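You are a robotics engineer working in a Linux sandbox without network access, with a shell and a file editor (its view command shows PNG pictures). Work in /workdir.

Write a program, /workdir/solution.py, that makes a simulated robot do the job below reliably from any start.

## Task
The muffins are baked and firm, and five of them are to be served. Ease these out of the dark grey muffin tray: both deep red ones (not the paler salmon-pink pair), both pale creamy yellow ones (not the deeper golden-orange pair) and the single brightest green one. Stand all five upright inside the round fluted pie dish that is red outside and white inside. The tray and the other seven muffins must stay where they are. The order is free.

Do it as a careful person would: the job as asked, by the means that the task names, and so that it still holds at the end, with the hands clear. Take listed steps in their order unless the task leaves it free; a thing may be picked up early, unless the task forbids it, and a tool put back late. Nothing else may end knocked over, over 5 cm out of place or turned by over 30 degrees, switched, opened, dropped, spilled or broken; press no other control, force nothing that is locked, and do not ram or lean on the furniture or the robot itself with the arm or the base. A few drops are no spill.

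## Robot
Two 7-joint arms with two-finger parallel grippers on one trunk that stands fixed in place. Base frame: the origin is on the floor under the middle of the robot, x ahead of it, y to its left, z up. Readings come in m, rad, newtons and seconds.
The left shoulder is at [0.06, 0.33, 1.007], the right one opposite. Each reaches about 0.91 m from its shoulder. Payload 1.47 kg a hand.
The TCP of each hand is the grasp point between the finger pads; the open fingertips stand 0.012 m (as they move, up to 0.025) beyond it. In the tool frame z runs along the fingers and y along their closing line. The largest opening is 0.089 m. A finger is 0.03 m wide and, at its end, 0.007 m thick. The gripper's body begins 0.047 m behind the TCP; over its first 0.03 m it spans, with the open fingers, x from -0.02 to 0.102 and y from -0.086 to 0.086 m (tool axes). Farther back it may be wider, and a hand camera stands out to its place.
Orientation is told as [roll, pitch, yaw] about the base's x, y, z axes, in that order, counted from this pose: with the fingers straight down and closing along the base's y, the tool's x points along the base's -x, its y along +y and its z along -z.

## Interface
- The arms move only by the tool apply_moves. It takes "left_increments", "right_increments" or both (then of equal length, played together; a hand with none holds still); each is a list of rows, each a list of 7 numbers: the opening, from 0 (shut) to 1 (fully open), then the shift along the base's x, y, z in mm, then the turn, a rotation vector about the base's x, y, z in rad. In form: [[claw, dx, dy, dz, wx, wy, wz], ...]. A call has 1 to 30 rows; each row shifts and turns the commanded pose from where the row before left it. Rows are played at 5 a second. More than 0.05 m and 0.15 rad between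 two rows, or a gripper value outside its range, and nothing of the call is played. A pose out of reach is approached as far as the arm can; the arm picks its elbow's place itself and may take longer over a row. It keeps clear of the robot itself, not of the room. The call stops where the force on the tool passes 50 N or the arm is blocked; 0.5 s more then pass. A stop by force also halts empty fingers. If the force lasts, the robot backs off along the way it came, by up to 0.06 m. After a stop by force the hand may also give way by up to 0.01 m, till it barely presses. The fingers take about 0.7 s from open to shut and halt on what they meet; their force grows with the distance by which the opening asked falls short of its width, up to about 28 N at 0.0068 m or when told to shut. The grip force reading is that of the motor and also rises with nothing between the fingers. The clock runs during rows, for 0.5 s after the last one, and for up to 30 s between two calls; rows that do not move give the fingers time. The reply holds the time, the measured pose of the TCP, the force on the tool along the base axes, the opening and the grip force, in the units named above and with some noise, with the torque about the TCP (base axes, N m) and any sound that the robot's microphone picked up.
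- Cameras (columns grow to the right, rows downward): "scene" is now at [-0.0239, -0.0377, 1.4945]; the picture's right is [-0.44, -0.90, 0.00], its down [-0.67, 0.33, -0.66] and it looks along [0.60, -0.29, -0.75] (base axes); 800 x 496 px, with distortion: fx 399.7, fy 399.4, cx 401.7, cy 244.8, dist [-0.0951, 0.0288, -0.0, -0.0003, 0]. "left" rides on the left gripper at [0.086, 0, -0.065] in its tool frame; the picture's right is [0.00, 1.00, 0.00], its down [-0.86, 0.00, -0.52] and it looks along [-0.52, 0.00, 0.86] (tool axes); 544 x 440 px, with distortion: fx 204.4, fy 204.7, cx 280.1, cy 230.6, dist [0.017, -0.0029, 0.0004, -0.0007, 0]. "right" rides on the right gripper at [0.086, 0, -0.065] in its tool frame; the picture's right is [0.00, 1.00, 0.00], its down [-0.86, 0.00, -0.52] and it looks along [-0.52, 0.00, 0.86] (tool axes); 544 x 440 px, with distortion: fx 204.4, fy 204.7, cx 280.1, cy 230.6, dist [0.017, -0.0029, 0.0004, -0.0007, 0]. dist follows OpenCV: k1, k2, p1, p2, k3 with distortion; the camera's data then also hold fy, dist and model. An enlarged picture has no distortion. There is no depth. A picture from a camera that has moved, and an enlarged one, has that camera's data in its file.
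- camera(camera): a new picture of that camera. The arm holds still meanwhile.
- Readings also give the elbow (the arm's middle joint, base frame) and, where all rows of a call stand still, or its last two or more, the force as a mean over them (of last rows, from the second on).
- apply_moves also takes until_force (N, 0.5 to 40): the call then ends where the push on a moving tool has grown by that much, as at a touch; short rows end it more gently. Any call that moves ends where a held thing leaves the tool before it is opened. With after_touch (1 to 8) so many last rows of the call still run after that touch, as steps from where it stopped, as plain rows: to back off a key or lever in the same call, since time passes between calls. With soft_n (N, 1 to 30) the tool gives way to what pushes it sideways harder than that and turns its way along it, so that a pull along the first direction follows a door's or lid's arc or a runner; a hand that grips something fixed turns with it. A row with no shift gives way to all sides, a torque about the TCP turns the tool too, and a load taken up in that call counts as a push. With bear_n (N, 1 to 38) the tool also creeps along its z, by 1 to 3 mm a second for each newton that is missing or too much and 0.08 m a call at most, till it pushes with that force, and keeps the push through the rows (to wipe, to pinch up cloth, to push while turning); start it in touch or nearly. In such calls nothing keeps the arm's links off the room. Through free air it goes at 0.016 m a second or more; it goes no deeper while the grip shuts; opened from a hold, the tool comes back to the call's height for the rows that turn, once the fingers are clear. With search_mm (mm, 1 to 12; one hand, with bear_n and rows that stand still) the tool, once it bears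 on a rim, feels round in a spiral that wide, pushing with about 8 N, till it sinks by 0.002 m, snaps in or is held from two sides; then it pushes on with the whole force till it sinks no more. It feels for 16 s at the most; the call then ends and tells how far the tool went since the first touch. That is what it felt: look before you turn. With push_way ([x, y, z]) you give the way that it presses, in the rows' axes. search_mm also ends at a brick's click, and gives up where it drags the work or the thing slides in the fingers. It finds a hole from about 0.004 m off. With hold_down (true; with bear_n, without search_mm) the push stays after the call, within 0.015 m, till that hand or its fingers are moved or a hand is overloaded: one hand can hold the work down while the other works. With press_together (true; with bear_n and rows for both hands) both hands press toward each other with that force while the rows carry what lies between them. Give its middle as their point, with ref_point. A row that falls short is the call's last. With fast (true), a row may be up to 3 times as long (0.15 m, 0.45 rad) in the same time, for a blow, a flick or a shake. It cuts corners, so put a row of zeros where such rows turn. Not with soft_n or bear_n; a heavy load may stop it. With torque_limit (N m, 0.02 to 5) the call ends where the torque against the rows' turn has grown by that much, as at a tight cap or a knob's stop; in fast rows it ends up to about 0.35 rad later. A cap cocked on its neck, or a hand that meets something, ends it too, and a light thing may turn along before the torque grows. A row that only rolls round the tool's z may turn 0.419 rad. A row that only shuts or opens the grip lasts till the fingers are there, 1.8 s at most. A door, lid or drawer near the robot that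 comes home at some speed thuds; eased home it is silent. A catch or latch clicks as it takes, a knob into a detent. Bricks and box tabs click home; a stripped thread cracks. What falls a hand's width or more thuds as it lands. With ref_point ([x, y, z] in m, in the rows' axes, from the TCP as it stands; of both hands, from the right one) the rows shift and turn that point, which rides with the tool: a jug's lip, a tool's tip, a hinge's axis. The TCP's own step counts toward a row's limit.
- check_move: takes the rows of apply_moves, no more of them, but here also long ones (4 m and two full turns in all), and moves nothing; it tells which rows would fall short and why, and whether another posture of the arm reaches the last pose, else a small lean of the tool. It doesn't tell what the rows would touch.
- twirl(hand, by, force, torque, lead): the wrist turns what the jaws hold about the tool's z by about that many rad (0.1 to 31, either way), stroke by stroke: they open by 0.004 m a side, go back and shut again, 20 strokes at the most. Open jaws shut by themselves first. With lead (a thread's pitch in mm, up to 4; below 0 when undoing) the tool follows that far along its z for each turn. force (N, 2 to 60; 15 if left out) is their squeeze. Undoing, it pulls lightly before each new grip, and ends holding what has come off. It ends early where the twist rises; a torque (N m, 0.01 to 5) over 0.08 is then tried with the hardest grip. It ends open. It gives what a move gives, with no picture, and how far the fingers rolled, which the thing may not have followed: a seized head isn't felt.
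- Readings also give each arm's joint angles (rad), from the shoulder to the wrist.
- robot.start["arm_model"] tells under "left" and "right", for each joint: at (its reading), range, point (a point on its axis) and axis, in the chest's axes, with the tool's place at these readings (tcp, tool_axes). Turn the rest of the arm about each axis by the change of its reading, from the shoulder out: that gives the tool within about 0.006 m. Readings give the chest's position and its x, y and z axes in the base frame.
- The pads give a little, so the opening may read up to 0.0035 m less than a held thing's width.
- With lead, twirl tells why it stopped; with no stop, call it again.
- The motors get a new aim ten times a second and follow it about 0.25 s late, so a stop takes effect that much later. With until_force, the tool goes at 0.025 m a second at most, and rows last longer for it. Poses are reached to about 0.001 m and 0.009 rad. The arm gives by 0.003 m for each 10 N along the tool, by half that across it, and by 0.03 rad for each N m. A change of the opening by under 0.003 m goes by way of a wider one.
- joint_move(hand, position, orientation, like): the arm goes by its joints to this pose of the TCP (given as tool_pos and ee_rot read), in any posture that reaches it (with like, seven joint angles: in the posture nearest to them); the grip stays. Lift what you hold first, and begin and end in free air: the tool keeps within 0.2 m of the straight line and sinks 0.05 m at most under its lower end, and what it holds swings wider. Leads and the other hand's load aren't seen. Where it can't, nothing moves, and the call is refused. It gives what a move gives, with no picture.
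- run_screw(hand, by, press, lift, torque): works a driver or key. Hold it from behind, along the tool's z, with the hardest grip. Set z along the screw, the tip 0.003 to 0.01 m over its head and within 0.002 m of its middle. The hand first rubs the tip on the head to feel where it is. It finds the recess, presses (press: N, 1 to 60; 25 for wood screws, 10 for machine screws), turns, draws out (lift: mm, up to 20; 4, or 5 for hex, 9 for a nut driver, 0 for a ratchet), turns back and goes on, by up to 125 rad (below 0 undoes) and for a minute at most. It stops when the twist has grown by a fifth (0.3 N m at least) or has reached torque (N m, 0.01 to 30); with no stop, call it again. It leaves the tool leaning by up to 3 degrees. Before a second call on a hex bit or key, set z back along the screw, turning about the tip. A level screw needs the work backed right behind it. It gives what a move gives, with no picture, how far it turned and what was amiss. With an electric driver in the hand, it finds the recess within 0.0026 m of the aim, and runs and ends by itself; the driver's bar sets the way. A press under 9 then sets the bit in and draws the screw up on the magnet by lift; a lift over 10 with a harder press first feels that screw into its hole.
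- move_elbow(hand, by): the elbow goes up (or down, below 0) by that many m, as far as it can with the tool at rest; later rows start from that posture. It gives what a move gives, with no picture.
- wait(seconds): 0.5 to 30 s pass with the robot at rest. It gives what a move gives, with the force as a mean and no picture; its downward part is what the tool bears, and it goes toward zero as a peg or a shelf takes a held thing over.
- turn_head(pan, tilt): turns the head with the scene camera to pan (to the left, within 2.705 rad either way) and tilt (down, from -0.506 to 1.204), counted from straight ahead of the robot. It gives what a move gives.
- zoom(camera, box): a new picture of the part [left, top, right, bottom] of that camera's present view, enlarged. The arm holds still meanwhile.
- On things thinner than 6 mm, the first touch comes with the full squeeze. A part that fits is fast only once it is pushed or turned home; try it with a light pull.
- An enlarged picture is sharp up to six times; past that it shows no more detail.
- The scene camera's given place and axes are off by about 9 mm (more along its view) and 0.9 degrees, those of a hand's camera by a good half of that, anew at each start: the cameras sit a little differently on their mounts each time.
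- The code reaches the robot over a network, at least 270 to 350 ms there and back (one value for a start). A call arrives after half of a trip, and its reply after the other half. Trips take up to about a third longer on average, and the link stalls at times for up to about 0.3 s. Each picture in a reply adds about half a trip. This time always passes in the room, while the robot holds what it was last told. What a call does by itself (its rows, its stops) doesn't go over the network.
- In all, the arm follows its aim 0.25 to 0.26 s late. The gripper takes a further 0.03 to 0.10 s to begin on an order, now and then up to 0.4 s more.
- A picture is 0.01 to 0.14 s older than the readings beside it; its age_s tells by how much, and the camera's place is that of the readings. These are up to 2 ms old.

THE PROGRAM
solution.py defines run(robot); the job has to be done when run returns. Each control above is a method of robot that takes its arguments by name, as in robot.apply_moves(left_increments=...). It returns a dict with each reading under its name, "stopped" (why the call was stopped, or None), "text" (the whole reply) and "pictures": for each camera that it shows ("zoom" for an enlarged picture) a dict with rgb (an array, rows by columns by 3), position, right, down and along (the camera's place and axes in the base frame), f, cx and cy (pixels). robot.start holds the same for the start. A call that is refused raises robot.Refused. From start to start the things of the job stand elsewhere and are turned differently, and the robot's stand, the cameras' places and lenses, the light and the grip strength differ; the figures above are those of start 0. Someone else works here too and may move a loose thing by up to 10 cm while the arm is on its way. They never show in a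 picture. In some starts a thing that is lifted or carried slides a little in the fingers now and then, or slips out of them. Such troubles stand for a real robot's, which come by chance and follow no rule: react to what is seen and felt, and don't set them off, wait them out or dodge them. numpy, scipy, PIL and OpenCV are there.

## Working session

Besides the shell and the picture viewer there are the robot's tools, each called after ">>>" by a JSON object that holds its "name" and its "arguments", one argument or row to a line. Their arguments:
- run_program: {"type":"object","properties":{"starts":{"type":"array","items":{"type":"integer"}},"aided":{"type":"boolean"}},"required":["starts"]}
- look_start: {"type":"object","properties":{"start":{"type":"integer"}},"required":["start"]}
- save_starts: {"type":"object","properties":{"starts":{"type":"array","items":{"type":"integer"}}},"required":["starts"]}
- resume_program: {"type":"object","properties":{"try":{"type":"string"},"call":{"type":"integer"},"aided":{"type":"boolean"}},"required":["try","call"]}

Start 0 reads:
clock: 0.0
left_tool_pos: [0.3621, 0.1493, 1.2271]
left_ee_rot: [0.0, 0.0, 0.0]
left_wrist_force: [-0.7, 0.1, -0.4]
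left_ft_torque: [0.01, 0.02, 0.04]
left_opening: 0.0886
left_gripper_force: 0.0
left_joint angles: [0.806, -0.288, -0.197, 1.566, -0.058, 1.859, -2.541]
left_elbow: [0.0424, 0.3631, 1.3026]
right_tool_pos: [0.3567, -0.1609, 1.1692]
right_ee_rot: [0.0, 0.0, 0.0]
right_wrist_force: [-0.7, -0.2, 0.5]
right_ft_torque: [-0.01, 0.01, 0.0]
right_opening: 0.0888
right_gripper_force: 0.1
right_joint angles: [1.1, -0.445, -0.405, 1.841, -0.173, 1.712, -2.435]
right_elbow: [0.0398, -0.4136, 1.2932]
chest position: [0.0001, -0.0, 1.007]
chest axes: [[1.0, -0.0002, 0.0], [0.0002, 1.0, 0.0], [0.0, 0.0, 1.0]]
head pan, tilt: [-0.45, 0.848]
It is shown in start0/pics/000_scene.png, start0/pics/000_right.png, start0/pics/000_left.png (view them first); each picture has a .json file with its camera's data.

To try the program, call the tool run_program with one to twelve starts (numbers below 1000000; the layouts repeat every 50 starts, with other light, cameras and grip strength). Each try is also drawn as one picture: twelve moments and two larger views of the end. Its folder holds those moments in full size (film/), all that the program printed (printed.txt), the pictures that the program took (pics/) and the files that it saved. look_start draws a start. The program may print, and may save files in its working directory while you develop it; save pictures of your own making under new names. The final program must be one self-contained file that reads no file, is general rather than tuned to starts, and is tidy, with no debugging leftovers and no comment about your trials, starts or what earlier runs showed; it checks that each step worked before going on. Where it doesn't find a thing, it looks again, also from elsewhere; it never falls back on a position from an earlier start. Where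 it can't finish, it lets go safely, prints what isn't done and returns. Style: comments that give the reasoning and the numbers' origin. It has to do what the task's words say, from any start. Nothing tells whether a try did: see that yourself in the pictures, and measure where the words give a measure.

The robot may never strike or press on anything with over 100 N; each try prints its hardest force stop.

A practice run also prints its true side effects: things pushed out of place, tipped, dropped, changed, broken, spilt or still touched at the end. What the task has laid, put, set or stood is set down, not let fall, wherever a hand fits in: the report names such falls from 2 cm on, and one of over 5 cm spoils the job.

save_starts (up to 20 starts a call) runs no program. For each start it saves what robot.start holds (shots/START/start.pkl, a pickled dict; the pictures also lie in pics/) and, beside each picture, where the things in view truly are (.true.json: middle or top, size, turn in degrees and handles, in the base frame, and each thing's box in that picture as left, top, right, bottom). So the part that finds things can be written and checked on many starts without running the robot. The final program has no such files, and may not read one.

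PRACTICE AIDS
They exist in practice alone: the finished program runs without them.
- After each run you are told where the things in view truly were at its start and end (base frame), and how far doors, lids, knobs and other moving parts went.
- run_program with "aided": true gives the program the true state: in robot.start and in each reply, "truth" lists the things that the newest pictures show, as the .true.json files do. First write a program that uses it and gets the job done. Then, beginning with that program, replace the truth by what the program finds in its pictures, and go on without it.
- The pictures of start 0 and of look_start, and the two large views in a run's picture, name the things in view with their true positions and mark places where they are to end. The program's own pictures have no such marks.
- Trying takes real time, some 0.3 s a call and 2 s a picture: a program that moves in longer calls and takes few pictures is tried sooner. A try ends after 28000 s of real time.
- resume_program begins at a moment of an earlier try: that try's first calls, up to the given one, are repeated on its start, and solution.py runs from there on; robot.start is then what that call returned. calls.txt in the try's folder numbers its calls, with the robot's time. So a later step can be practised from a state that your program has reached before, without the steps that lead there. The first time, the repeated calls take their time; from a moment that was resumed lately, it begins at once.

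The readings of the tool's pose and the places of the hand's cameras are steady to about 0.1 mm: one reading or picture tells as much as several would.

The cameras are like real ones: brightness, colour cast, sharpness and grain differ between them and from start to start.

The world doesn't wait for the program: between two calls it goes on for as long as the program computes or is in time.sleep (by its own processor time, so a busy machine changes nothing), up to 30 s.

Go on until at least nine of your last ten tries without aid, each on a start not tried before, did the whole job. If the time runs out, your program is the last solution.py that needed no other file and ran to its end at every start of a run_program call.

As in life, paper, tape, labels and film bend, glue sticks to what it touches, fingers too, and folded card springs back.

```bash
cd /workdir; ls -laR . | head -50; cat start0/pics/*.json; nproc; free -g; python3 -c "import numpy, scipy, cv2, PIL; print(numpy.__version__, scipy.__version__, cv2.__version__, PIL.__version__)"; python3 --version
```

```text
.:
total 16
drwxr-xr-x  4 agent agent 4096 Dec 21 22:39 .
drwxr-xr-x 22 root  root  4096 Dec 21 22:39 ..
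drwxr-xr-x  2 agent agent 4096 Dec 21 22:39 pics
drwxr-xr-x  3 agent agent 4096 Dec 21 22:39 start0

./pics:
total 8
drwxr-xr-x 2 agent agent 4096 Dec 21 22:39 .
drwxr-xr-x 4 agent agent 4096 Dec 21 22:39 ..

./start0:
total 12
drwxr-xr-x 3 agent agent 4096 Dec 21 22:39 .
drwxr-xr-x 4 agent agent 4096 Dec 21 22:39 ..
drwxr-xr-x 2 agent agent 4096 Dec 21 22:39 pics

./start0/pics:
total 1200
drwxr-xr-x 2 agent agent   4096 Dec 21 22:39 .
drwxr-xr-x 3 agent agent   4096 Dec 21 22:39 ..
-rw-r--r-- 1 agent agent    272 Jan  1  1970 000_left.json
-rw-r--r-- 1 agent agent 304786 Jan  1  1970 000_left.png
-rw-r--r-- 1 agent agent    276 Jan  1  1970 000_right.json
-rw-r--r-- 1 agent agent 339152 Jan  1  1970 000_right.png
-rw-r--r-- 1 agent agent    276 Jan  1  1970 000_scene.json
-rw-r--r-- 1 agent agent 557291 Jan  1  1970 000_scene.png
{"position": [0.2763, 0.1482, 1.2919], "right": [0.0003, 1.0, -0.0004], "down": [0.8557, -0.0, 0.5175], "along": [0.5175, -0.0005, -0.8557], "f": 204.4, "cx": 280.1, "cy": 230.6, "fy": 204.7, "dist": [0.017, -0.0029, 0.0004, -0.0007, 0], "model": "radial", "age_s": 0.092}{"position": [0.2698, -0.1606, 1.2341], "right": [0.0007, 1.0, -0.0006], "down": [0.8555, -0.0004, 0.5179], "along": [0.5179, -0.0008, -0.8555], "f": 204.4, "cx": 280.1, "cy": 230.6, "fy": 204.7, "dist": [0.017, -0.0029, 0.0004, -0.0007, 0], "model": "radial", "age_s": 0.085}{"position": [-0.0239, -0.0377, 1.4945], "right": [-0.4358, -0.9001, 0.0], "down": [-0.6748, 0.3267, -0.6618], "along": [0.5957, -0.2884, -0.7497], "f": 399.7, "cx": 401.7, "cy": 244.8, "fy": 399.4, "dist": [-0.0951, 0.0288, -0.0, -0.0003, 0], "model": "radial", "age_s": 0.1}2
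               total        used        free      shared  buff/cache   available
Mem:               3           0           3           0           0           3
Swap:              0           0           0
2.3.5 1.16.1 4.12.0 12.3.0
Python 3.13.15
```

View /workdir/start0/pics/000_scene.png

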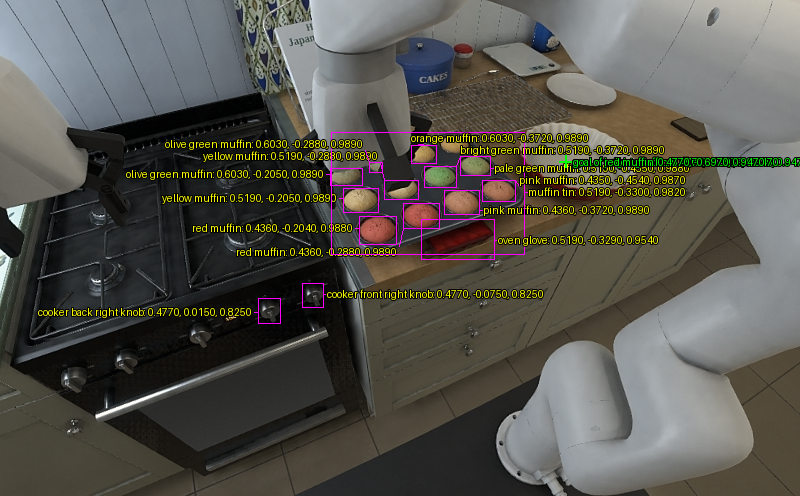

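View /workdir/start0/pics/000_right.png

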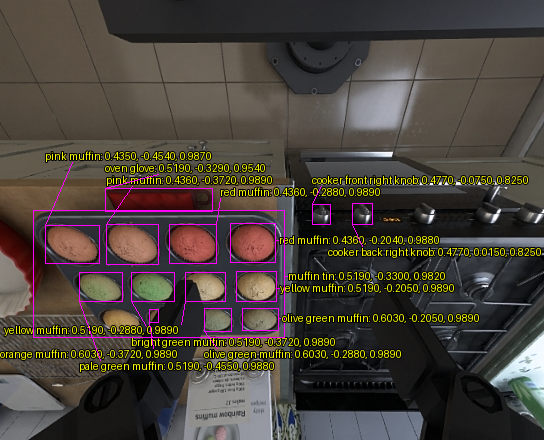

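View /workdir/start0/pics/000_left.png

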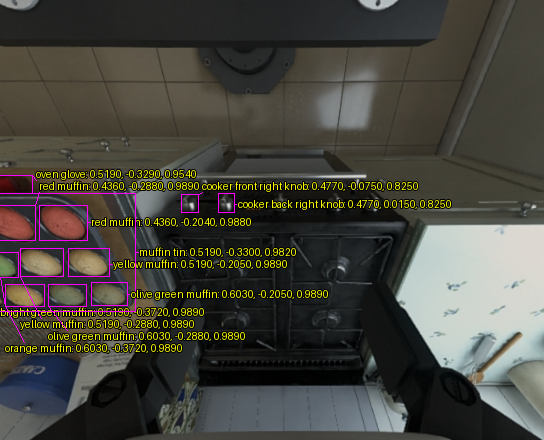

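>>> {"name": "save_starts", "arguments": {
  "starts": [0,1,2,3,4,5,6,7,8,9,10,11,12,13,14,15,16,17,18,19]
}}

```text
shots/0: start.pkl, pics/000_scene.true.json, pics/000_right.true.json, pics/000_left.true.json
shots/1: start.pkl, pics/000_scene.true.json, pics/000_right.true.json, pics/000_left.true.json
shots/2: start.pkl, pics/000_scene.true.json, pics/000_right.true.json, pics/000_left.true.json
shots/3: start.pkl, pics/000_scene.true.json, pics/000_right.true.json, pics/000_left.true.json
shots/4: start.pkl, pics/000_scene.true.json, pics/000_right.true.json, pics/000_left.true.json
shots/5: start.pkl, pics/000_scene.true.json, pics/000_right.true.json, pics/000_left.true.json
shots/6: start.pkl, pics/000_scene.true.json, pics/000_right.true.json, pics/000_left.true.json
shots/7: start.pkl, pics/000_scene.true.json, pics/000_right.true.json, pics/000_left.true.json
shots/8: start.pkl, pics/000_scene.true.json, pics/000_right.true.json, pics/000_left.true.json
shots/9: start.pkl, pics/000_scene.true.json, pics/000_right.true.json, pics/000_left.true.json
shots/10: start.pkl, pics/000_scene.true.json, pics/000_right.true.json, pics/000_left.true.json
shots/11: start.pkl, pics/000_scene.true.json, pics/000_right.true.json, pics/000_left.true.json
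shots/12: start.pkl, pics/000_scene.true.json, pics/000_right.true.json, pics/000_left.true.json
shots/13: start.pkl, pics/000_scene.true.json, pics/000_right.true.json, pics/000_left.true.json
shots/14: start.pkl, pics/000_scene.true.json, pics/000_right.true.json, pics/000_left.true.json
shots/15: start.pkl, pics/000_scene.true.json, pics/000_right.true.json, pics/000_left.true.json
shots/16: start.pkl, pics/000_scene.true.json, pics/000_right.true.json, pics/000_left.true.json
shots/17: start.pkl, pics/000_scene.true.json, pics/000_right.true.json, pics/000_left.true.json
shots/18: start.pkl, pics/000_scene.true.json, pics/000_right.true.json, pics/000_left.true.json
shots/19: start.pkl, pics/000_scene.true.json, pics/000_right.true.json, pics/000_left.true.json
```

```bash
cd /workdir; ls -R shots/0; cat shots/0/pics/000_scene.true.json; echo; python3 -c "
import pickle
d=pickle.load(open('shots/0/start.pkl','rb'))
for k,v in d.items():
    if k=='pictures':
        for c,p in v.items(): print(c,{a:(b if a!='rgb' else b.shape) for a,b in p.items()})
    else: print(k,repr(v))
"
```

```text
shots/0:
pics
start.pkl

shots/0/pics:
000_left.json
000_left.png
000_left.true.json
000_right.json
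000_right.png
000_right.true.json
000_scene.json
000_scene.png
000_scene.true.json
{"time_s": 0.0, "things": [{"name": "bright green muffin", "centre": [0.519, -0.372, 0.989], "corners": [[0.547, -0.379, 0.996], [0.524, -0.343, 0.996], [0.491, -0.365, 0.996], [0.512, -0.4, 0.996]], "top_z": 1.007, "box": [424, 166, 456, 187]}, {"name": "pie dish", "top": [0.477, -0.697, 0.947], "size": [0.158, 0.158], "yaw": 4.0}, {"name": "yellow muffin", "centre": [0.519, -0.288, 0.989], "corners": [[0.548, -0.293, 0.996], [0.524, -0.259, 0.996], [0.491, -0.281, 0.996], [0.514, -0.317, 0.996]], "top_z": 1.008, "box": [384, 180, 418, 199]}, {"name": "yellow muffin", "centre": [0.519, -0.205, 0.989], "corners": [[0.548, -0.201, 0.996], [0.514, -0.177, 0.997], [0.491, -0.21, 0.996], [0.524, -0.233, 0.996]], "top_z": 1.009, "box": [343, 188, 378, 212]}, {"name": "red muffin", "centre": [0.436, -0.288, 0.989], "corners": [[0.467, -0.283, 0.995], [0.434, -0.259, 0.995], [0.407, -0.291, 0.996], [0.439, -0.317, 0.995]], "top_z": 1.006, "box": [403, 203, 439, 228]}, {"name": "red muffin", "centre": [0.436, -0.204, 0.988], "corners": [[0.466, -0.199, 0.994], [0.432, -0.175, 0.995], [0.406, -0.207, 0.995], [0.438, -0.233, 0.995]], "top_z": 1.005, "box": [359, 216, 396, 244]}, {"name": "pink muffin", "centre": [0.436, -0.372, 0.989], "corners": [[0.466, -0.38, 0.995], [0.441, -0.343, 0.996], [0.406, -0.367, 0.996], [0.428, -0.401, 0.995]], "top_z": 1.007, "box": [444, 190, 479, 214]}, {"name": "muffin tin", "centre": [0.519, -0.33, 0.982], "size": [0.34, 0.267, 0.029], "yaw": -90.0, "tilt": 0, "foot_top_z": [0.968, 0.997], "box": [331, 132, 524, 254]}, {"name": "olive green muffin", "centre": [0.603, -0.205, 0.989], "corners": [[0.634, -0.212, 0.995], [0.608, -0.175, 0.995], [0.573, -0.197, 0.995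], [0.596, -0.233, 0.995]], "top_z": 1.007, "box": [330, 168, 362, 185]}, {"name": "oven glove", "centre": [0.519, -0.329, 0.954], "size": [0.292, 0.18, 0.028], "yaw": 0.0, "tilt": 0, "foot_top_z": [0.94, 0.968], "box": [421, 219, 494, 259]}, {"name": "olive green muffin", "centre": [0.603, -0.288, 0.989], "corners": [[0.633, -0.282, 0.995], [0.598, -0.259, 0.995], [0.574, -0.293, 0.995], [0.608, -0.316, 0.995]], "top_z": 1.007, "box": [369, 162, 382, 172]}, {"name": "pink muffin", "centre": [0.435, -0.454, 0.987], "corners": [[0.464, -0.459, 0.994], [0.443, -0.425, 0.994], [0.407, -0.45, 0.994], [0.43, -0.484, 0.994]], "top_z": 1.005, "box": [482, 180, 515, 201]}, {"name": "orange muffin", "centre": [0.603, -0.372, 0.989], "corners": [[0.631, -0.379, 0.996], [0.61, -0.344, 0.996], [0.575, -0.365, 0.996], [0.596, -0.4, 0.996]], "top_z": 1.008, "box": [411, 145, 436, 163]}, {"name": "cooker front right knob", "centre": [0.477, -0.075, 0.825], "handles": [[0.477, -0.075, 0.825]], "moves": "turns", "axis": [1.0, 0.0, 0.0], "pivot": [0.491, -0.075, 0.825], "now": 0.0, "shut_open": [0.0, 160.0], "box": [302, 283, 323, 307]}, {"name": "pale green muffin", "centre": [0.519, -0.455, 0.988], "corners": [[0.55, -0.45, 0.995], [0.517, -0.426, 0.995], [0.489, -0.46, 0.995], [0.525, -0.485, 0.995]], "top_z": 1.006, "box": [460, 156, 490, 175]}, {"name": "cooker back right knob", "centre": [0.477, 0.015, 0.825], "handles": [[0.477, 0.015, 0.825]], "moves": "turns", "axis": [1.0, 0.0, 0.0], "pivot": [0.491, 0.015, 0.825], "now": 0.0, "shut_open": [0.0, 160.0], "box": [258, 298, 280, 323]}]}
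stopped None
text 'clock: 0.0\nleft_tool_pos: [0.3621, 0.1493, 1.2271]\nleft_ee_rot: [0.0, 0.0, 0.0]\nleft_wrist_force: [-0.7, 0.1, -0.4]\nleft_ft_torque: [0.01, 0.02, 0.04]\nleft_opening: 0.0886\nleft_gripper_force: 0.0\nleft_joint angles: [0.806, -0.288, -0.197, 1.566, -0.058, 1.859, -2.541]\nleft_elbow: [0.0424, 0.3631, 1.3026]\nright_tool_pos: [0.3567, -0.1609, 1.1692]\nright_ee_rot: [0.0, 0.0, 0.0]\nright_wrist_force: [-0.7, -0.2, 0.5]\nright_ft_torque: [-0.01, 0.01, 0.0]\nright_opening: 0.0888\nright_gripper_force: 0.1\nright_joint angles: [1.1, -0.445, -0.405, 1.841, -0.173, 1.712, -2.435]\nright_elbow: [0.0398, -0.4136, 1.2932]\nchest position: [0.0001, -0.0, 1.007]\nchest axes: [[1.0, -0.0002, 0.0], [0.0002, 1.0, 0.0], [0.0, 0.0, 1.0]]\nhead pan, tilt: [-0.45, 0.848]'
clock 0.0
left_tool_pos [0.3621, 0.1493, 1.2271]
left_ee_rot [0.0, 0.0, 0.0]
left_wrist_force [-0.7, 0.1, -0.4]
left_ft_torque [0.01, 0.02, 0.04]
left_opening 0.0886
left_gripper_force 0.0
left_joint angles [0.806, -0.288, -0.197, 1.566, -0.058, 1.859, -2.541]
left_elbow [0.0424, 0.3631, 1.3026]
right_tool_pos [0.3567, -0.1609, 1.1692]
right_ee_rot [0.0, 0.0, 0.0]
right_wrist_force [-0.7, -0.2, 0.5]
right_ft_torque [-0.01, 0.01, 0.0]
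right_opening 0.0888
right_gripper_force 0.1
right_joint angles [1.1, -0.445, -0.405, 1.841, -0.173, 1.712, -2.435]
right_elbow [0.0398, -0.4136, 1.2932]
chest position [0.0001, -0.0, 1.007]
chest axes [[1.0, -0.0002, 0.0], [0.0002, 1.0, 0.0], [0.0, 0.0, 1.0]]
head pan, tilt [-0.45, 0.848]
scene {'position': array([-0.0239, -0.0377,  1.4945]), 'right': array([-0.4358, -0.9001,  0.    ]), 'down': array([-0.6748,  0.3267, -0.6618]), 'along': array([ 0.5957, -0.2884, -0.7497]), 'f': 399.7, 'cx': 401.7, 'cy': 244.8, 'fy': 399.4, 'dist': array([-0.0951,  0.0288, -0.    , -0.0003,  0.    ]), 'model': 'radial', 'age_s': 0.1, 'rgb': (496, 800, 3)}
right {'position': array([ 0.2698, -0.1606,  1.2341]), 'right': array([ 7.e-04,  1.e+00, -6.e-04]), 'down': array([ 8.555e-01, -4.000e-04,  5.179e-01]), 'along': array([ 5.179e-01, -8.000e-04, -8.555e-01]), 'f': 204.4, 'cx': 280.1, 'cy': 230.6, 'fy': 204.7, 'dist': array([ 0.017 , -0.0029,  0.0004, -0.0007,  0.    ]), 'model': 'radial', 'age_s': 0.085, 'rgb': (440, 544, 3)}
left {'position': array([0.2763, 0.1482, 1.2919]), 'right': array([ 3.e-04,  1.e+00, -4.e-04]), 'down': array([ 0.8557, -0.    ,  0.5175]), 'along': array([ 5.175e-01, -5.000e-04, -8.557e-01]), 'f': 204.4, 'cx': 280.1, 'cy': 230.6, 'fy': 204.7, 'dist': array([ 0.017 , -0.0029,  0.0004, -0.0007,  0.    ]), 'model': 'radial', 'age_s': 0.092, 'rgb': (440, 544, 3)}
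arm_model {'left': {'at': [0.80687, -0.2885, -0.19775, 1.56591, -0.05847, 1.85843, -2.5412], 'range': [[-3.05433, 3.05433], [-2.02458, 2.05949], [-3.05433, 3.05433], [-0.05236, 3.15905], [-3.05433, 3.05433], [-1.65806, 3.10669], [-3.05433, 3.05433]], 'point': [[0.06, 0.33, 0.0], [0.06, 0.33, 0.0], [0.0023, 0.3902, 0.2809], [0.0439, 0.3617, 0.2955], [0.2993, 0.1922, 0.4669], [0.2993, 0.1922, 0.4669], [0.362, 0.1493, 0.3699]], 'axis': [[0.0, 0.0, -1.0], [0.7222, 0.6917, 0.0], [0.1968, -0.2055, -0.9587], [0.5778, 0.8143, -0.0559], [-0.7911, 0.5419, -0.2836], [0.5651, 0.825, 0.0], [-0.0001, 0.0, 1.0]], 'slides': [False, False, False, False, False, False, False], 'tcp': [0.362, 0.1493, 0.2201], 'tool_axes': [[-1.0, 0.0002, -0.0001], [0.0002, 1.0, 0.0], [0.0001, 0.0, -1.0]]}, 'right': {'at': [1.10026, -0.44593, -0.40457, 1.8408, -0.17244, 1.71269, -2.43421], 'range': [[-3.05433, 3.05433], [-2.02458, 2.05949], [-3.05433, 3.05433], [-0.05236, 3.15905], [-3.05433, 3.05433], [-1.65806, 3.10669], [-3.05433, 3.05433]], 'point': [[0.06, -0.33, 0.0], [0.06, -0.33, 0.0], [0.0027, -0.4426, 0.2643], [0.0409, -0.4132, 0.2852], [0.2991, -0.2101, 0.4092], [0.2991, -0.2101, 0.4092], [0.3569, -0.1607, 0.3122]], 'axis': [[0.0, 0.0, 1.0], [-0.8913, 0.4534, 0.0], [-0.1955, -0.3844, 0.9022], [-0.6584, 0.7333, 0.1698], [0.7527, 0.643, 0.1416], [-0.6495, 0.7603, 0.0], [0.0001, 0.0, -1.0]], 'slides': [False, False, False, False, False, False, False], 'tcp': [0.3569, -0.1607, 0.1624], 'tool_axes': [[-1.0, 0.0004, -0.0001], [0.0004, 1.0, 0.0], [0.0001, 0.0, -1.0]]}}
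```

>>> {"name": "save_starts", "arguments": {
  "starts": [20,21,22,23,24,25,26,27,28,29,30,31,32,33,34,35,36,37,38,39]
}}

```text
shots/20: start.pkl, pics/000_scene.true.json, pics/000_right.true.json, pics/000_left.true.json
shots/21: start.pkl, pics/000_scene.true.json, pics/000_right.true.json, pics/000_left.true.json
shots/22: start.pkl, pics/000_scene.true.json, pics/000_right.true.json, pics/000_left.true.json
shots/23: start.pkl, pics/000_scene.true.json, pics/000_right.true.json, pics/000_left.true.json
shots/24: start.pkl, pics/000_scene.true.json, pics/000_right.true.json, pics/000_left.true.json
shots/25: start.pkl, pics/000_scene.true.json, pics/000_right.true.json, pics/000_left.true.json
shots/26: start.pkl, pics/000_scene.true.json, pics/000_right.true.json, pics/000_left.true.json
shots/27: start.pkl, pics/000_scene.true.json, pics/000_right.true.json, pics/000_left.true.json
shots/28: start.pkl, pics/000_scene.true.json, pics/000_right.true.json, pics/000_left.true.json
shots/29: start.pkl, pics/000_scene.true.json, pics/000_right.true.json, pics/000_left.true.json
shots/30: start.pkl, pics/000_scene.true.json, pics/000_right.true.json, pics/000_left.true.json
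shots/31: start.pkl, pics/000_scene.true.json, pics/000_right.true.json, pics/000_left.true.json
shots/32: start.pkl, pics/000_scene.true.json, pics/000_right.true.json, pics/000_left.true.json
shots/33: start.pkl, pics/000_scene.true.json, pics/000_right.true.json, pics/000_left.true.json
shots/34: start.pkl, pics/000_scene.true.json, pics/000_right.true.json, pics/000_left.true.json
shots/35: start.pkl, pics/000_scene.true.json, pics/000_right.true.json, pics/000_left.true.json
shots/36: start.pkl, pics/000_scene.true.json, pics/000_right.true.json, pics/000_left.true.json
shots/37: start.pkl, pics/000_scene.true.json, pics/000_right.true.json, pics/000_left.true.json
shots/38: start.pkl, pics/000_scene.true.json, pics/000_right.true.json, pics/000_left.true.json
shots/39: start.pkl, pics/000_scene.true.json, pics/000_right.true.json, pics/000_left.true.json
```

```bash
cd /workdir; mkdir -p dev; cat > dev/summ.py <<'E'
import pickle,json,glob,sys,os
import numpy as np
for s in sorted(int(x) for x in os.listdir('shots')):
    d=pickle.load(open(f'shots/{s}/start.pkl','rb'))
    T={}
    ms={}
    for c in ['scene','left','right']:
        for t in json.load(open(f'shots/{s}/pics/000_{c}.true.json'))['things']:
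            if 'muffin' in t['name'] and 'tin' not in t['name']:
                ms[tuple(t['centre'])]=t
            else: T[t['name']]=t
    tin=T.get('muffin tin',{}); dish=T.get('pie dish',{}); g=T.get('oven glove',{})
    print(s,'tin',tin.get('centre'),tin.get('size'),tin.get('yaw'),tin.get('tilt'),'dish',dish.get('top'),dish.get('size'),'glove',g.get('centre'),g.get('yaw'),len(ms),'head',d['head pan, tilt'],'L',d['left_tool_pos'],'R',d['right_tool_pos'],[k for k in T if k not in('muffin tin','pie dish','oven glove') and 'knob' not in k])
E
python3 dev/summ.py
python3 -c "
from PIL import Image
W=Image.new('RGB',(1600,496*3))
for i in range(6):
    W.paste(Image.open(f'shots/{i}/pics/000_scene.png'),((i%2)*800,(i//2)*496))
W.save('dev/m.png')
"
```

```text
0 tin [0.519, -0.33, 0.982] [0.34, 0.267, 0.029] -90.0 0 dish [0.477, -0.697, 0.947] [0.158, 0.158] glove [0.519, -0.329, 0.954] 0.0 11 head [-0.45, 0.848] L [0.3621, 0.1493, 1.2271] R [0.3567, -0.1609, 1.1692] []
1 tin [0.519, -0.28, 0.982] [0.34, 0.267, 0.029] -90.0 0 dish [0.466, -0.626, 0.947] [0.158, 0.158] glove [0.519, -0.279, 0.954] 0.0 9 head [-0.274, 0.812] L [0.3523, 0.1704, 1.2693] R [0.3112, -0.0758, 1.2358] []
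2 tin [0.519, -0.23, 0.982] [0.34, 0.267, 0.029] -90.0 0 dish [0.463, -0.586, 0.947] [0.158, 0.158] glove [0.519, -0.228, 0.954] 0.0 10 head [-0.255, 0.639] L [0.3437, 0.1875, 1.1965] R [0.3169, -0.047, 1.1823] ['cooker oven dial']
3 tin [0.519, -0.28, 0.982] [0.34, 0.267, 0.029] -90.0 0 dish [0.472, -0.815, 0.947] [0.158, 0.158] glove [0.519, -0.278, 0.954] 0.0 11 head [-0.297, 0.693] L [0.357, 0.161, 1.1735] R [0.3665, -0.1376, 1.1697] ['cooker oven dial']
4 tin [0.519, -0.33, 0.982] [0.34, 0.267, 0.029] -90.0 0 dish [0.496, -0.727, 0.947] [0.158, 0.158] glove [0.519, -0.329, 0.954] 0.0 11 head [-0.182, 0.873] L [0.3613, 0.1513, 1.1859] R [0.3581, -0.158, 1.1942] ['cooker oven dial']
5 tin [0.569, -0.28, 0.982] [0.34, 0.267, 0.029] -90.0 0 dish [0.533, -0.668, 0.947] [0.158, 0.158] glove [0.569, -0.279, 0.954] 0.0 11 head [-0.34, 0.548] L [0.3606, 0.1527, 1.2424] R [0.3614, -0.151, 1.2186] []
6 tin [0.569, -0.28, 0.982] [0.34, 0.267, 0.029] -90.0 0 dish [0.521, -0.633, 0.947] [0.158, 0.158] glove [0.569, -0.278, 0.954] 0.0 11 head [-0.22, 0.829] L [0.3609, 0.1522, 1.2186] R [0.3712, -0.1244, 1.2233] ['cooker oven dial']
7 tin [0.519, -0.33, 0.982] [0.34, 0.267, 0.029] -90.0 0 dish [0.472, -0.892, 0.947] [0.158, 0.158] glove [0.519, -0.329, 0.954] 0.0 11 head [-0.398, 0.735] L [0.3755, 0.1116, 1.1659] R [0.3422, -0.1903, 1.1873] ['cooker oven dial']
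8 tin [0.519, -0.28, 0.982] [0.34, 0.267, 0.029] -90.0 0 dish [0.488, -0.712, 0.947] [0.158, 0.158] glove [0.519, -0.279, 0.954] 0.0 9 head [-0.424, 0.592] L [0.3355, 0.2022, 1.2674] R [0.311, -0.0774, 1.2407] []
9 tin [0.519, -0.28, 0.982] [0.34, 0.267, 0.029] -90.0 0 dish [0.488, -0.764, 0.947] [0.158, 0.158] glove [0.519, -0.278, 0.954] 0.0 10 head [-0.396, 0.63] L [0.367, 0.1364, 1.1833] R [0.3701, -0.1275, 1.2382] ['cooker oven dial', 'large burner cap']
10 tin [0.519, -0.28, 0.982] [0.34, 0.267, 0.029] -90.0 0 dish [0.48, -0.696, 0.947] [0.158, 0.158] glove [0.519, -0.278, 0.954] 0.0 12 head [-0.365, 0.827] L [0.3386, 0.1971, 1.211] R [0.3565, -0.1622, 1.2196] ['cooker oven dial']
11 tin [0.519, -0.33, 0.982] [0.34, 0.267, 0.029] -90.0 0 dish [0.467, -0.772, 0.947] [0.158, 0.158] glove [0.519, -0.328, 0.954] 0.0 11 head [-0.436, 0.85] L [0.3672, 0.1352, 1.1971] R [0.354, -0.1679, 1.2088] ['cooker oven dial']
12 tin [0.519, -0.08, 0.982] [0.34, 0.267, 0.029] -90.0 0 dish [0.462, -0.432, 0.947] [0.158, 0.158] glove [0.519, -0.079, 0.954] 0.0 12 head [-0.106, 0.806] L [0.3554, 0.2965, 1.2315] R [0.3203, -0.0084, 1.2414] []
13 tin [0.569, -0.23, 0.982] [0.34, 0.267, 0.029] -90.0 0 dish [0.514, -0.581, 0.947] [0.158, 0.158] glove [0.569, -0.228, 0.954] 0.0 8 head [-0.201, 0.557] L [0.3316, 0.2082, 1.2518] R [0.3123, -0.0719, 1.2586] []
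14 tin [0.519, -0.28, 0.982] [0.34, 0.267, 0.029] -90.0 0 dish [0.473, -0.682, 0.947] [0.158, 0.158] glove [0.519, -0.279, 0.954] 0.0 11 head [-0.356, 0.885] L [0.3305, 0.2103, 1.1945] R [0.3729, -0.1196, 1.2174] ['cooker oven dial']
15 tin [0.569, -0.28, 0.982] [0.34, 0.267, 0.029] -90.0 0 dish [0.533, -0.817, 0.947] [0.158, 0.158] glove [0.569, -0.279, 0.954] 0.0 11 head [-0.438, 0.532] L [0.3512, 0.1729, 1.2571] R [0.3735, -0.118, 1.1878] []
16 tin [0.569, -0.28, 0.982] [0.34, 0.267, 0.029] -90.0 0 dish [0.533, -0.713, 0.947] [0.158, 0.158] glove [0.569, -0.278, 0.954] 0.0 11 head [-0.312, 0.911] L [0.3391, 0.1956, 1.2647] R [0.3776, -0.1036, 1.2102] []
17 tin [0.519, -0.23, 0.982] [0.34, 0.267, 0.029] -90.0 0 dish [0.473, -0.66, 0.947] [0.158, 0.158] glove [0.519, -0.228, 0.954] 0.0 11 head [-0.328, 0.88] L [0.3331, 0.2059, 1.2396] R [0.3138, -0.0649, 1.2499] ['cooker oven dial']
18 tin [0.519, -0.23, 0.982] [0.34, 0.267, 0.029] -90.0 0 dish [0.477, -0.789, 0.947] [0.158, 0.158] glove [0.519, -0.229, 0.954] 0.0 12 head [-0.264, 0.747] L [0.3245, 0.219, 1.2327] R [0.3719, -0.1228, 1.1748] []
19 tin [0.519, -0.28, 0.982] [0.34, 0.267, 0.029] -90.0 0 dish [0.471, -0.694, 0.947] [0.158, 0.158] glove [0.519, -0.279, 0.954] 0.0 11 head [-0.183, 0.569] L [0.3501, 0.1758, 1.2211] R [0.375, -0.1126, 1.194] ['cooker oven dial']
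20 tin [0.519, -0.38, 0.982] [0.34, 0.267, 0.029] -90.0 0 dish [0.48, -0.733, 0.947] [0.158, 0.158] glove [0.519, -0.379, 0.954] 0.0 9 head [-0.401, 0.777] L [0.3596, 0.1552, 1.1662] R [0.3491, -0.1772, 1.1784] ['cooker oven dial', 'small burner cap']
21 tin [0.519, -0.23, 0.982] [0.34, 0.267, 0.029] -90.0 0 dish [0.485, -0.629, 0.947] [0.158, 0.158] glove [0.519, -0.229, 0.954] 0.0 12 head [-0.312, 0.649] L [0.3252, 0.2181, 1.2443] R [0.3758, -0.1102, 1.1667] []
22 tin [0.519, -0.23, 0.982] [0.34, 0.267, 0.029] -90.0 0 dish [0.491, -0.718, 0.947] [0.158, 0.158] glove [0.519, -0.229, 0.954] 0.0 12 head [-0.246, 0.857] L [0.337, 0.1994, 1.2625] R [0.3706, -0.1259, 1.1643] []
23 tin [0.519, -0.28, 0.982] [0.34, 0.267, 0.029] -90.0 0 dish [0.484, -0.623, 0.947] [0.158, 0.158] glove [0.519, -0.278, 0.954] 0.0 12 head [-0.332, 0.85] L [0.3535, 0.1684, 1.2431] R [0.3716, -0.1235, 1.2095] []
24 tin [0.519, -0.23, 0.982] [0.34, 0.267, 0.029] -90.0 0 dish [0.489, -0.558, 0.947] [0.158, 0.158] glove [0.519, -0.228, 0.954] 0.0 12 head [-0.159, 0.586] L [0.3425, 0.1901, 1.1976] R [0.3722, -0.1217, 1.2075] ['cooker oven dial']
25 tin [0.519, -0.28, 0.982] [0.34, 0.267, 0.029] -90.0 0 dish [0.467, -0.805, 0.947] [0.158, 0.158] glove [0.519, -0.279, 0.954] 0.0 12 head [-0.356, 0.866] L [0.3529, 0.1698, 1.2211] R [0.3658, -0.1398, 1.1649] []
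26 tin [0.569, -0.33, 0.982] [0.34, 0.267, 0.029] -90.0 0 dish [0.511, -0.687, 0.947] [0.158, 0.158] glove [0.569, -0.329, 0.954] 0.0 11 head [-0.269, 0.763] L [0.3627, 0.1475, 1.26] R [0.3665, -0.1375, 1.2147] []
27 tin [0.619, -0.08, 0.982] [0.34, 0.267, 0.029] -90.0 0 dish [0.575, -0.547, 0.947] [0.158, 0.158] glove [0.619, -0.079, 0.954] 0.0 8 head [-0.182, 0.571] L [0.317, 0.2302, 1.1973] R [0.3193, -0.0264, 1.2365] []
28 tin [0.519, -0.38, 0.982] [0.34, 0.267, 0.029] -90.0 0 dish [0.478, -0.851, 0.947] [0.158, 0.158] glove [0.519, -0.379, 0.954] 0.0 9 head [-0.45, 0.565] L [0.3732, 0.1188, 1.1757] R [0.3433, -0.1884, 1.1796] ['cooker oven dial']
29 tin [0.519, -0.23, 0.982] [0.34, 0.267, 0.029] -90.0 0 dish [0.479, -0.601, 0.947] [0.158, 0.158] glove [0.519, -0.229, 0.954] 0.0 11 head [-0.316, 0.784] L [0.3447, 0.1854, 1.2021] R [0.3871, -0.0597, 1.181] ['cooker oven dial']
30 tin [0.519, -0.28, 0.982] [0.34, 0.267, 0.029] -90.0 0 dish [0.48, -0.698, 0.947] [0.158, 0.158] glove [0.519, -0.279, 0.954] 0.0 11 head [-0.304, 0.623] L [0.349, 0.1771, 1.2317] R [0.3733, -0.118, 1.2162] ['cooker oven dial']
31 tin [0.519, -0.33, 0.982] [0.34, 0.267, 0.029] -90.0 0 dish [0.484, -0.719, 0.947] [0.158, 0.158] glove [0.519, -0.329, 0.954] 0.0 11 head [-0.464, 0.576] L [0.3529, 0.1696, 1.1944] R [0.362, -0.1491, 1.2178] ['cooker oven dial']
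32 tin [0.519, -0.28, 0.982] [0.34, 0.267, 0.029] -90.0 0 dish [0.481, -0.673, 0.947] [0.158, 0.158] glove [0.519, -0.279, 0.954] 0.0 11 head [-0.41, 0.829] L [0.3548, 0.1658, 1.2103] R [0.3659, -0.1403, 1.2018] ['cooker oven dial']
33 tin [0.569, -0.28, 0.982] [0.34, 0.267, 0.029] -90.0 0 dish [0.539, -0.702, 0.947] [0.158, 0.158] glove [0.569, -0.279, 0.954] 0.0 11 head [-0.342, 0.656] L [0.344, 0.1871, 1.2576] R [0.3681, -0.1342, 1.1659] []
34 tin [0.519, -0.28, 0.982] [0.34, 0.267, 0.029] -90.0 0 dish [0.471, -0.654, 0.947] [0.158, 0.158] glove [0.519, -0.279, 0.954] 0.0 11 head [-0.265, 0.934] L [0.36, 0.1545, 1.1903] R [0.3631, -0.1466, 1.2404] ['cooker oven dial']
35 tin [0.519, -0.28, 0.982] [0.34, 0.267, 0.029] -90.0 0 dish [0.473, -0.661, 0.947] [0.158, 0.158] glove [0.519, -0.278, 0.954] 0.0 11 head [-0.225, 0.75] L [0.3467, 0.1819, 1.2701] R [0.378, -0.1025, 1.2358] []
36 tin [0.519, -0.08, 0.982] [0.34, 0.267, 0.029] -90.0 0 dish [0.491, -0.509, 0.947] [0.158, 0.158] glove [0.519, -0.079, 0.954] 0.0 12 head [-0.178, 0.651] L [0.4379, 0.4567, 1.1905] R [0.3892, -0.0447, 1.2068] ['small burner cap']
37 tin [0.519, -0.33, 0.982] [0.34, 0.267, 0.029] -90.0 0 dish [0.487, -0.833, 0.947] [0.158, 0.158] glove [0.519, -0.329, 0.954] 0.0 11 head [-0.38, 0.862] L [0.3638, 0.1445, 1.2377] R [0.3694, -0.1296, 1.1697] []
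38 tin [0.519, -0.08, 0.982] [0.34, 0.267, 0.029] -90.0 0 dish [0.466, -0.446, 0.947] [0.158, 0.158] glove [0.519, -0.078, 0.954] 0.0 12 head [-0.052, 0.656] L [0.3365, 0.3177, 1.2316] R [0.3202, -0.0075, 1.2117] []
39 tin [0.519, -0.28, 0.982] [0.34, 0.267, 0.029] -90.0 0 dish [0.476, -0.652, 0.947] [0.158, 0.158] glove [0.519, -0.279, 0.954] 0.0 11 head [-0.326, 0.637] L [0.3907, 0.2482, 1.2114] R [0.3727, -0.1196, 1.2388] ['cooker oven dial']
```

View /workdir/dev/m.png

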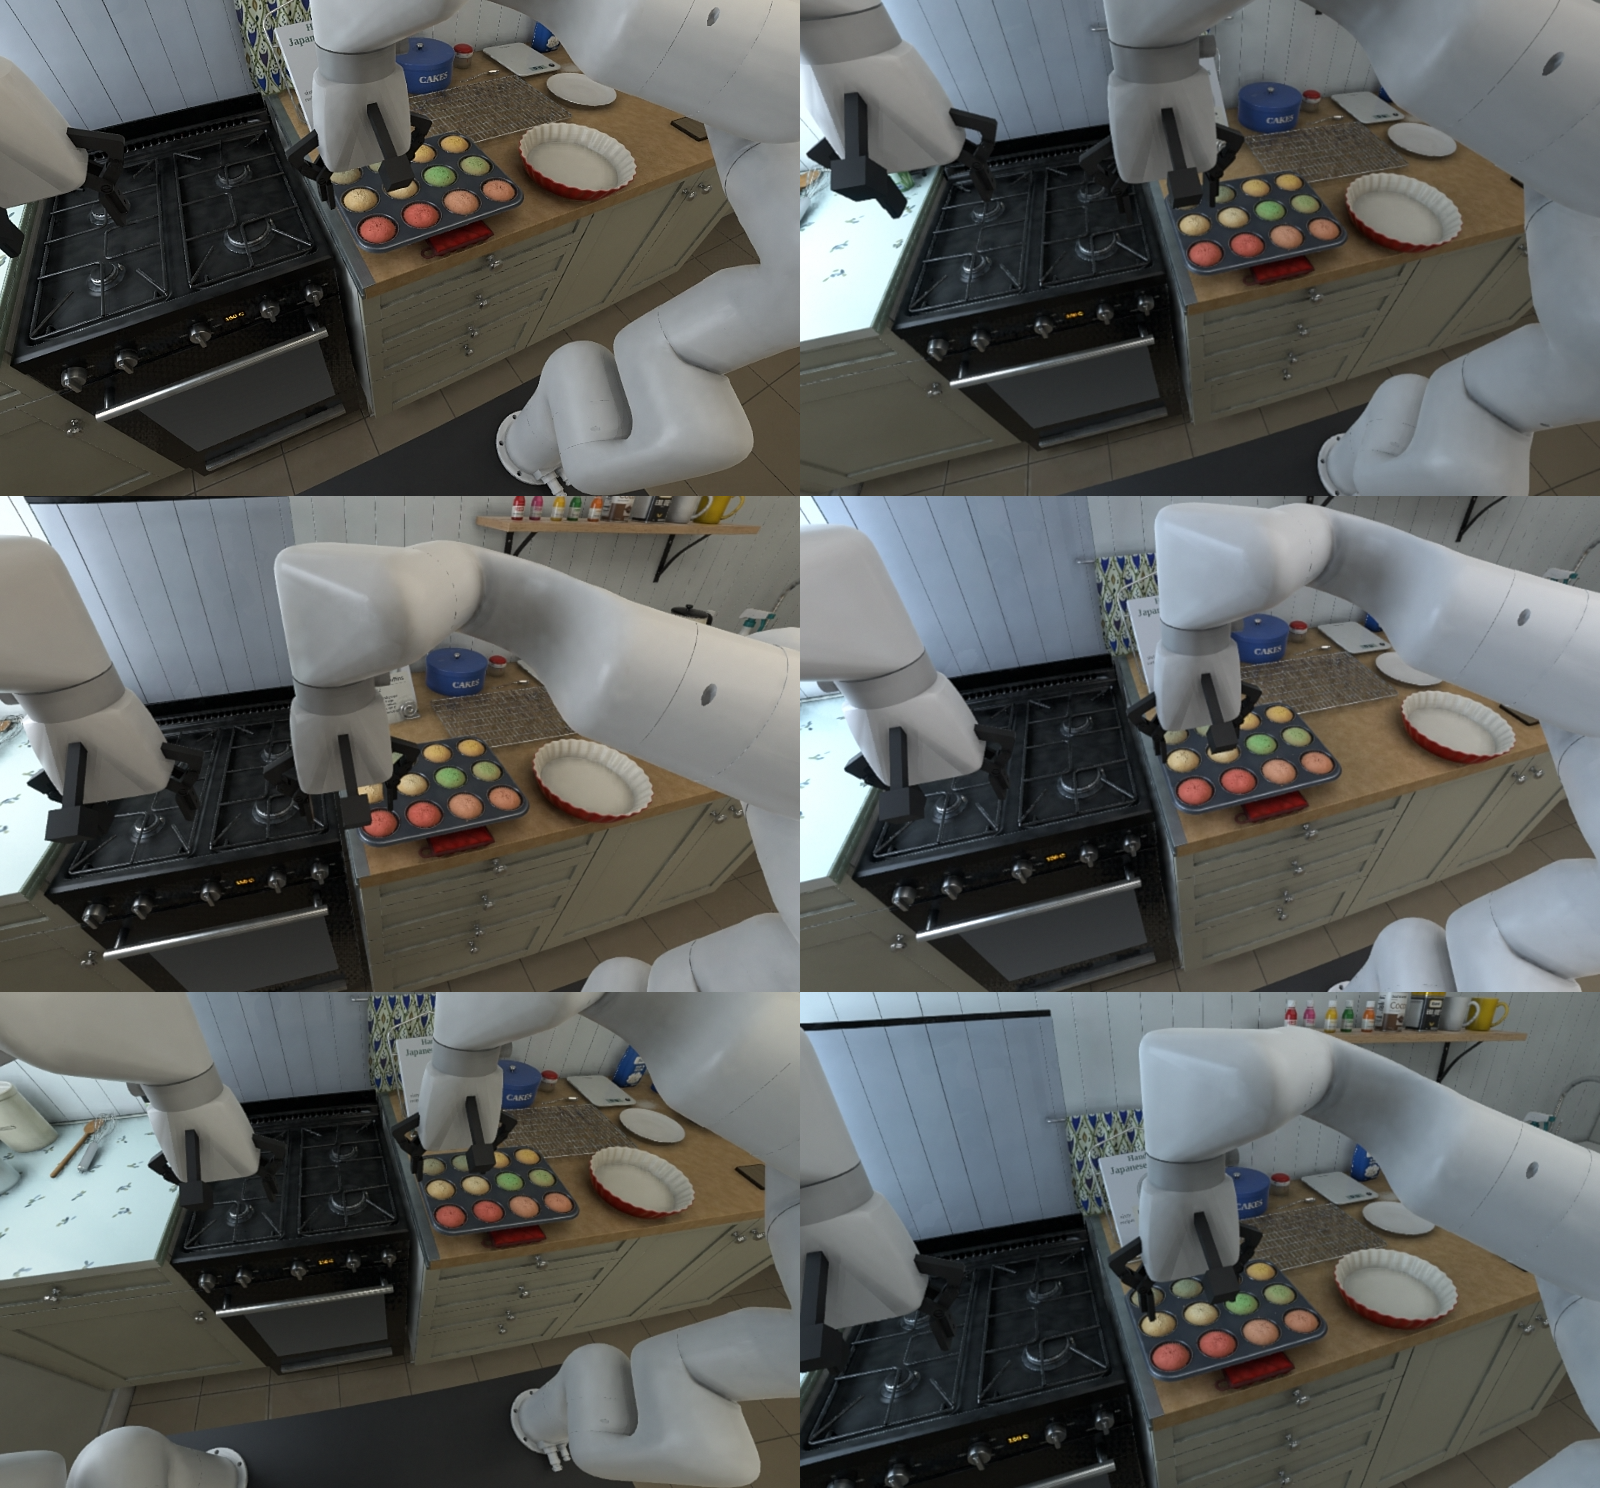

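```bash
cd /workdir; cat > dev/summ2.py <<'E'
import pickle,json,glob,sys,os
import numpy as np
for s in sorted(int(x) for x in os.listdir('shots')):
    T={}
    ms={}
    for c in ['scene','left','right']:
        for t in json.load(open(f'shots/{s}/pics/000_{c}.true.json'))['things']:
            if 'muffin' in t['name'] and 'tin' not in t['name']:
                ms[tuple(t['centre'])]=t
            else: T[t['name']]=t
    c=np.array(T['muffin tin']['centre'])
    G=[['-']*4 for _ in range(3)]
    for k,t in ms.items():
        d=np.array(k)-c
        G[int(round(d[0]/.0835+1))][int(round(-d[1]/.0835+1.5))]=t['name'].replace(' muffin','').replace(' green','G')+':%.0f'%(t['top_z']*1000-1000)
    print(s,' | '.join(' '.join(r) for r in G), np.round(np.array(T['pie dish']['top'])-c,3))
E
python3 dev/summ2.py
python3 -c "
from PIL import Image
W=Image.new('RGB',(1600,1300))
W.paste(Image.open('shots/3/pics/000_scene.png').crop((340,150,740,350)).resize((1600,800),Image.LANCZOS),(0,0))
W.paste(Image.open('shots/10/pics/000_right.png'),(0,820))
W.paste(Image.open('shots/22/pics/000_right.png'),(550,820))
W.paste(Image.open('shots/12/pics/000_right.png'),(1100,820))
W.save('dev/m.png')
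"
```

```text
0 red:5 red:6 pink:7 pink:5 | yellow:9 yellow:8 brightG:7 paleG:6 | oliveG:7 oliveG:7 orange:8 - [-0.042 -0.367 -0.035]
1 red:5 red:6 pink:7 pink:5 | yellow:9 yellow:8 brightG:7 - | oliveG:7 oliveG:7 - - [-0.053 -0.346 -0.035]
2 red:5 red:6 pink:7 pink:5 | yellow:9 yellow:8 brightG:7 - | oliveG:7 oliveG:7 orange:8 - [-0.056 -0.356 -0.035]
3 red:5 red:6 pink:7 pink:5 | yellow:9 yellow:8 brightG:7 paleG:6 | oliveG:7 oliveG:7 orange:8 - [-0.047 -0.535 -0.035]
4 red:5 red:6 pink:7 pink:5 | yellow:9 yellow:8 brightG:7 paleG:6 | oliveG:7 oliveG:7 orange:8 - [-0.023 -0.397 -0.035]
5 red:5 red:6 pink:7 pink:5 | yellow:9 yellow:8 brightG:7 paleG:6 | oliveG:7 oliveG:7 orange:8 - [-0.036 -0.388 -0.035]
6 red:5 red:6 pink:7 pink:5 | yellow:9 yellow:8 brightG:7 paleG:6 | oliveG:7 oliveG:7 orange:8 - [-0.048 -0.353 -0.035]
7 red:5 red:6 pink:7 pink:5 | yellow:9 yellow:8 brightG:7 paleG:6 | oliveG:7 oliveG:7 orange:8 - [-0.047 -0.562 -0.035]
8 red:5 red:6 pink:7 pink:5 | yellow:9 yellow:8 brightG:7 - | oliveG:7 oliveG:7 - - [-0.031 -0.432 -0.035]
9 red:5 red:6 pink:7 pink:5 | yellow:9 yellow:8 brightG:7 - | oliveG:7 oliveG:7 orange:8 - [-0.031 -0.484 -0.035]
10 red:5 red:6 pink:7 pink:5 | yellow:9 yellow:8 brightG:7 paleG:6 | oliveG:7 oliveG:7 orange:8 orange:7 [-0.039 -0.416 -0.035]
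11 red:5 red:6 pink:7 pink:5 | yellow:9 yellow:8 brightG:7 paleG:6 | oliveG:7 oliveG:7 orange:8 - [-0.052 -0.442 -0.035]
12 red:5 red:6 pink:7 pink:5 | yellow:9 yellow:8 brightG:7 paleG:6 | oliveG:7 oliveG:7 orange:8 orange:7 [-0.057 -0.352 -0.035]
13 red:5 red:6 pink:7 pink:5 | yellow:9 yellow:8 brightG:7 - | oliveG:7 - - - [-0.055 -0.351 -0.035]
14 red:5 red:6 pink:7 pink:5 | yellow:9 yellow:8 brightG:7 paleG:6 | oliveG:7 oliveG:7 orange:8 - [-0.046 -0.402 -0.035]
15 red:5 red:6 pink:7 pink:5 | yellow:9 yellow:8 brightG:7 paleG:6 | oliveG:7 oliveG:7 orange:8 - [-0.036 -0.537 -0.035]
16 red:5 red:6 pink:7 pink:5 | yellow:9 yellow:8 brightG:7 paleG:6 | oliveG:7 oliveG:7 orange:8 - [-0.036 -0.433 -0.035]
17 red:5 red:6 pink:7 pink:5 | yellow:9 yellow:8 brightG:7 paleG:6 | oliveG:7 oliveG:7 orange:8 - [-0.046 -0.43  -0.035]
18 red:5 red:6 pink:7 pink:5 | yellow:9 yellow:8 brightG:7 paleG:6 | oliveG:7 oliveG:7 orange:8 orange:7 [-0.042 -0.559 -0.035]
19 red:5 red:6 pink:7 pink:5 | yellow:9 yellow:8 brightG:7 paleG:6 | oliveG:7 oliveG:7 orange:8 - [-0.048 -0.414 -0.035]
20 red:5 red:6 pink:7 pink:5 | yellow:9 yellow:8 brightG:7 - | oliveG:7 oliveG:7 - - [-0.039 -0.353 -0.035]
21 red:5 red:6 pink:7 pink:5 | yellow:9 yellow:8 brightG:7 paleG:6 | oliveG:7 oliveG:7 orange:8 orange:7 [-0.034 -0.399 -0.035]
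22 red:5 red:6 pink:7 pink:5 | yellow:9 yellow:8 brightG:7 paleG:6 | oliveG:7 oliveG:7 orange:8 orange:7 [-0.028 -0.488 -0.035]
23 red:5 red:6 pink:7 pink:5 | yellow:9 yellow:8 brightG:7 paleG:6 | oliveG:7 oliveG:7 orange:8 orange:7 [-0.035 -0.343 -0.035]
24 red:5 red:6 pink:7 pink:5 | yellow:9 yellow:8 brightG:7 paleG:6 | oliveG:7 oliveG:7 orange:8 orange:7 [-0.03  -0.328 -0.035]
25 red:5 red:6 pink:7 pink:5 | yellow:9 yellow:8 brightG:7 paleG:6 | oliveG:7 oliveG:7 orange:8 orange:7 [-0.052 -0.525 -0.035]
26 red:5 red:6 pink:7 pink:5 | yellow:9 yellow:8 brightG:7 paleG:6 | oliveG:7 oliveG:7 orange:8 - [-0.058 -0.357 -0.035]
27 red:5 red:6 pink:7 pink:5 | yellow:9 yellow:8 brightG:7 paleG:6 | - - - - [-0.044 -0.467 -0.035]
28 red:5 red:6 pink:7 pink:5 | yellow:9 yellow:8 brightG:7 - | oliveG:7 oliveG:7 - - [-0.041 -0.471 -0.035]
29 red:5 red:6 pink:7 pink:5 | yellow:9 yellow:8 brightG:7 paleG:6 | oliveG:7 oliveG:7 orange:8 - [-0.04  -0.371 -0.035]
30 red:5 red:6 pink:7 pink:5 | yellow:9 yellow:8 brightG:7 paleG:6 | oliveG:7 oliveG:7 orange:8 - [-0.039 -0.418 -0.035]
31 red:5 red:6 pink:7 pink:5 | yellow:9 yellow:8 brightG:7 paleG:6 | oliveG:7 oliveG:7 orange:8 - [-0.035 -0.389 -0.035]
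32 red:5 red:6 pink:7 pink:5 | yellow:9 yellow:8 brightG:7 paleG:6 | oliveG:7 oliveG:7 orange:8 - [-0.038 -0.393 -0.035]
33 red:5 red:6 pink:7 pink:5 | yellow:9 yellow:8 brightG:7 paleG:6 | oliveG:7 oliveG:7 orange:8 - [-0.03  -0.422 -0.035]
34 red:5 red:6 pink:7 pink:5 | yellow:9 yellow:8 brightG:7 paleG:6 | oliveG:7 oliveG:7 orange:8 - [-0.048 -0.374 -0.035]
35 red:5 red:6 pink:7 pink:5 | yellow:9 yellow:8 brightG:7 paleG:6 | oliveG:7 oliveG:7 orange:8 - [-0.046 -0.381 -0.035]
36 red:5 red:6 pink:7 pink:5 | yellow:9 yellow:8 brightG:7 paleG:6 | oliveG:7 oliveG:7 orange:8 orange:7 [-0.028 -0.429 -0.035]
37 red:5 red:6 pink:7 pink:5 | yellow:9 yellow:8 brightG:7 paleG:6 | oliveG:7 oliveG:7 orange:8 - [-0.032 -0.503 -0.035]
38 red:5 red:6 pink:7 pink:5 | yellow:9 yellow:8 brightG:7 paleG:6 | oliveG:7 oliveG:7 orange:8 orange:7 [-0.053 -0.366 -0.035]
39 red:5 red:6 pink:7 pink:5 | yellow:9 yellow:8 brightG:7 paleG:6 | oliveG:7 oliveG:7 orange:8 - [-0.043 -0.372 -0.035]
```

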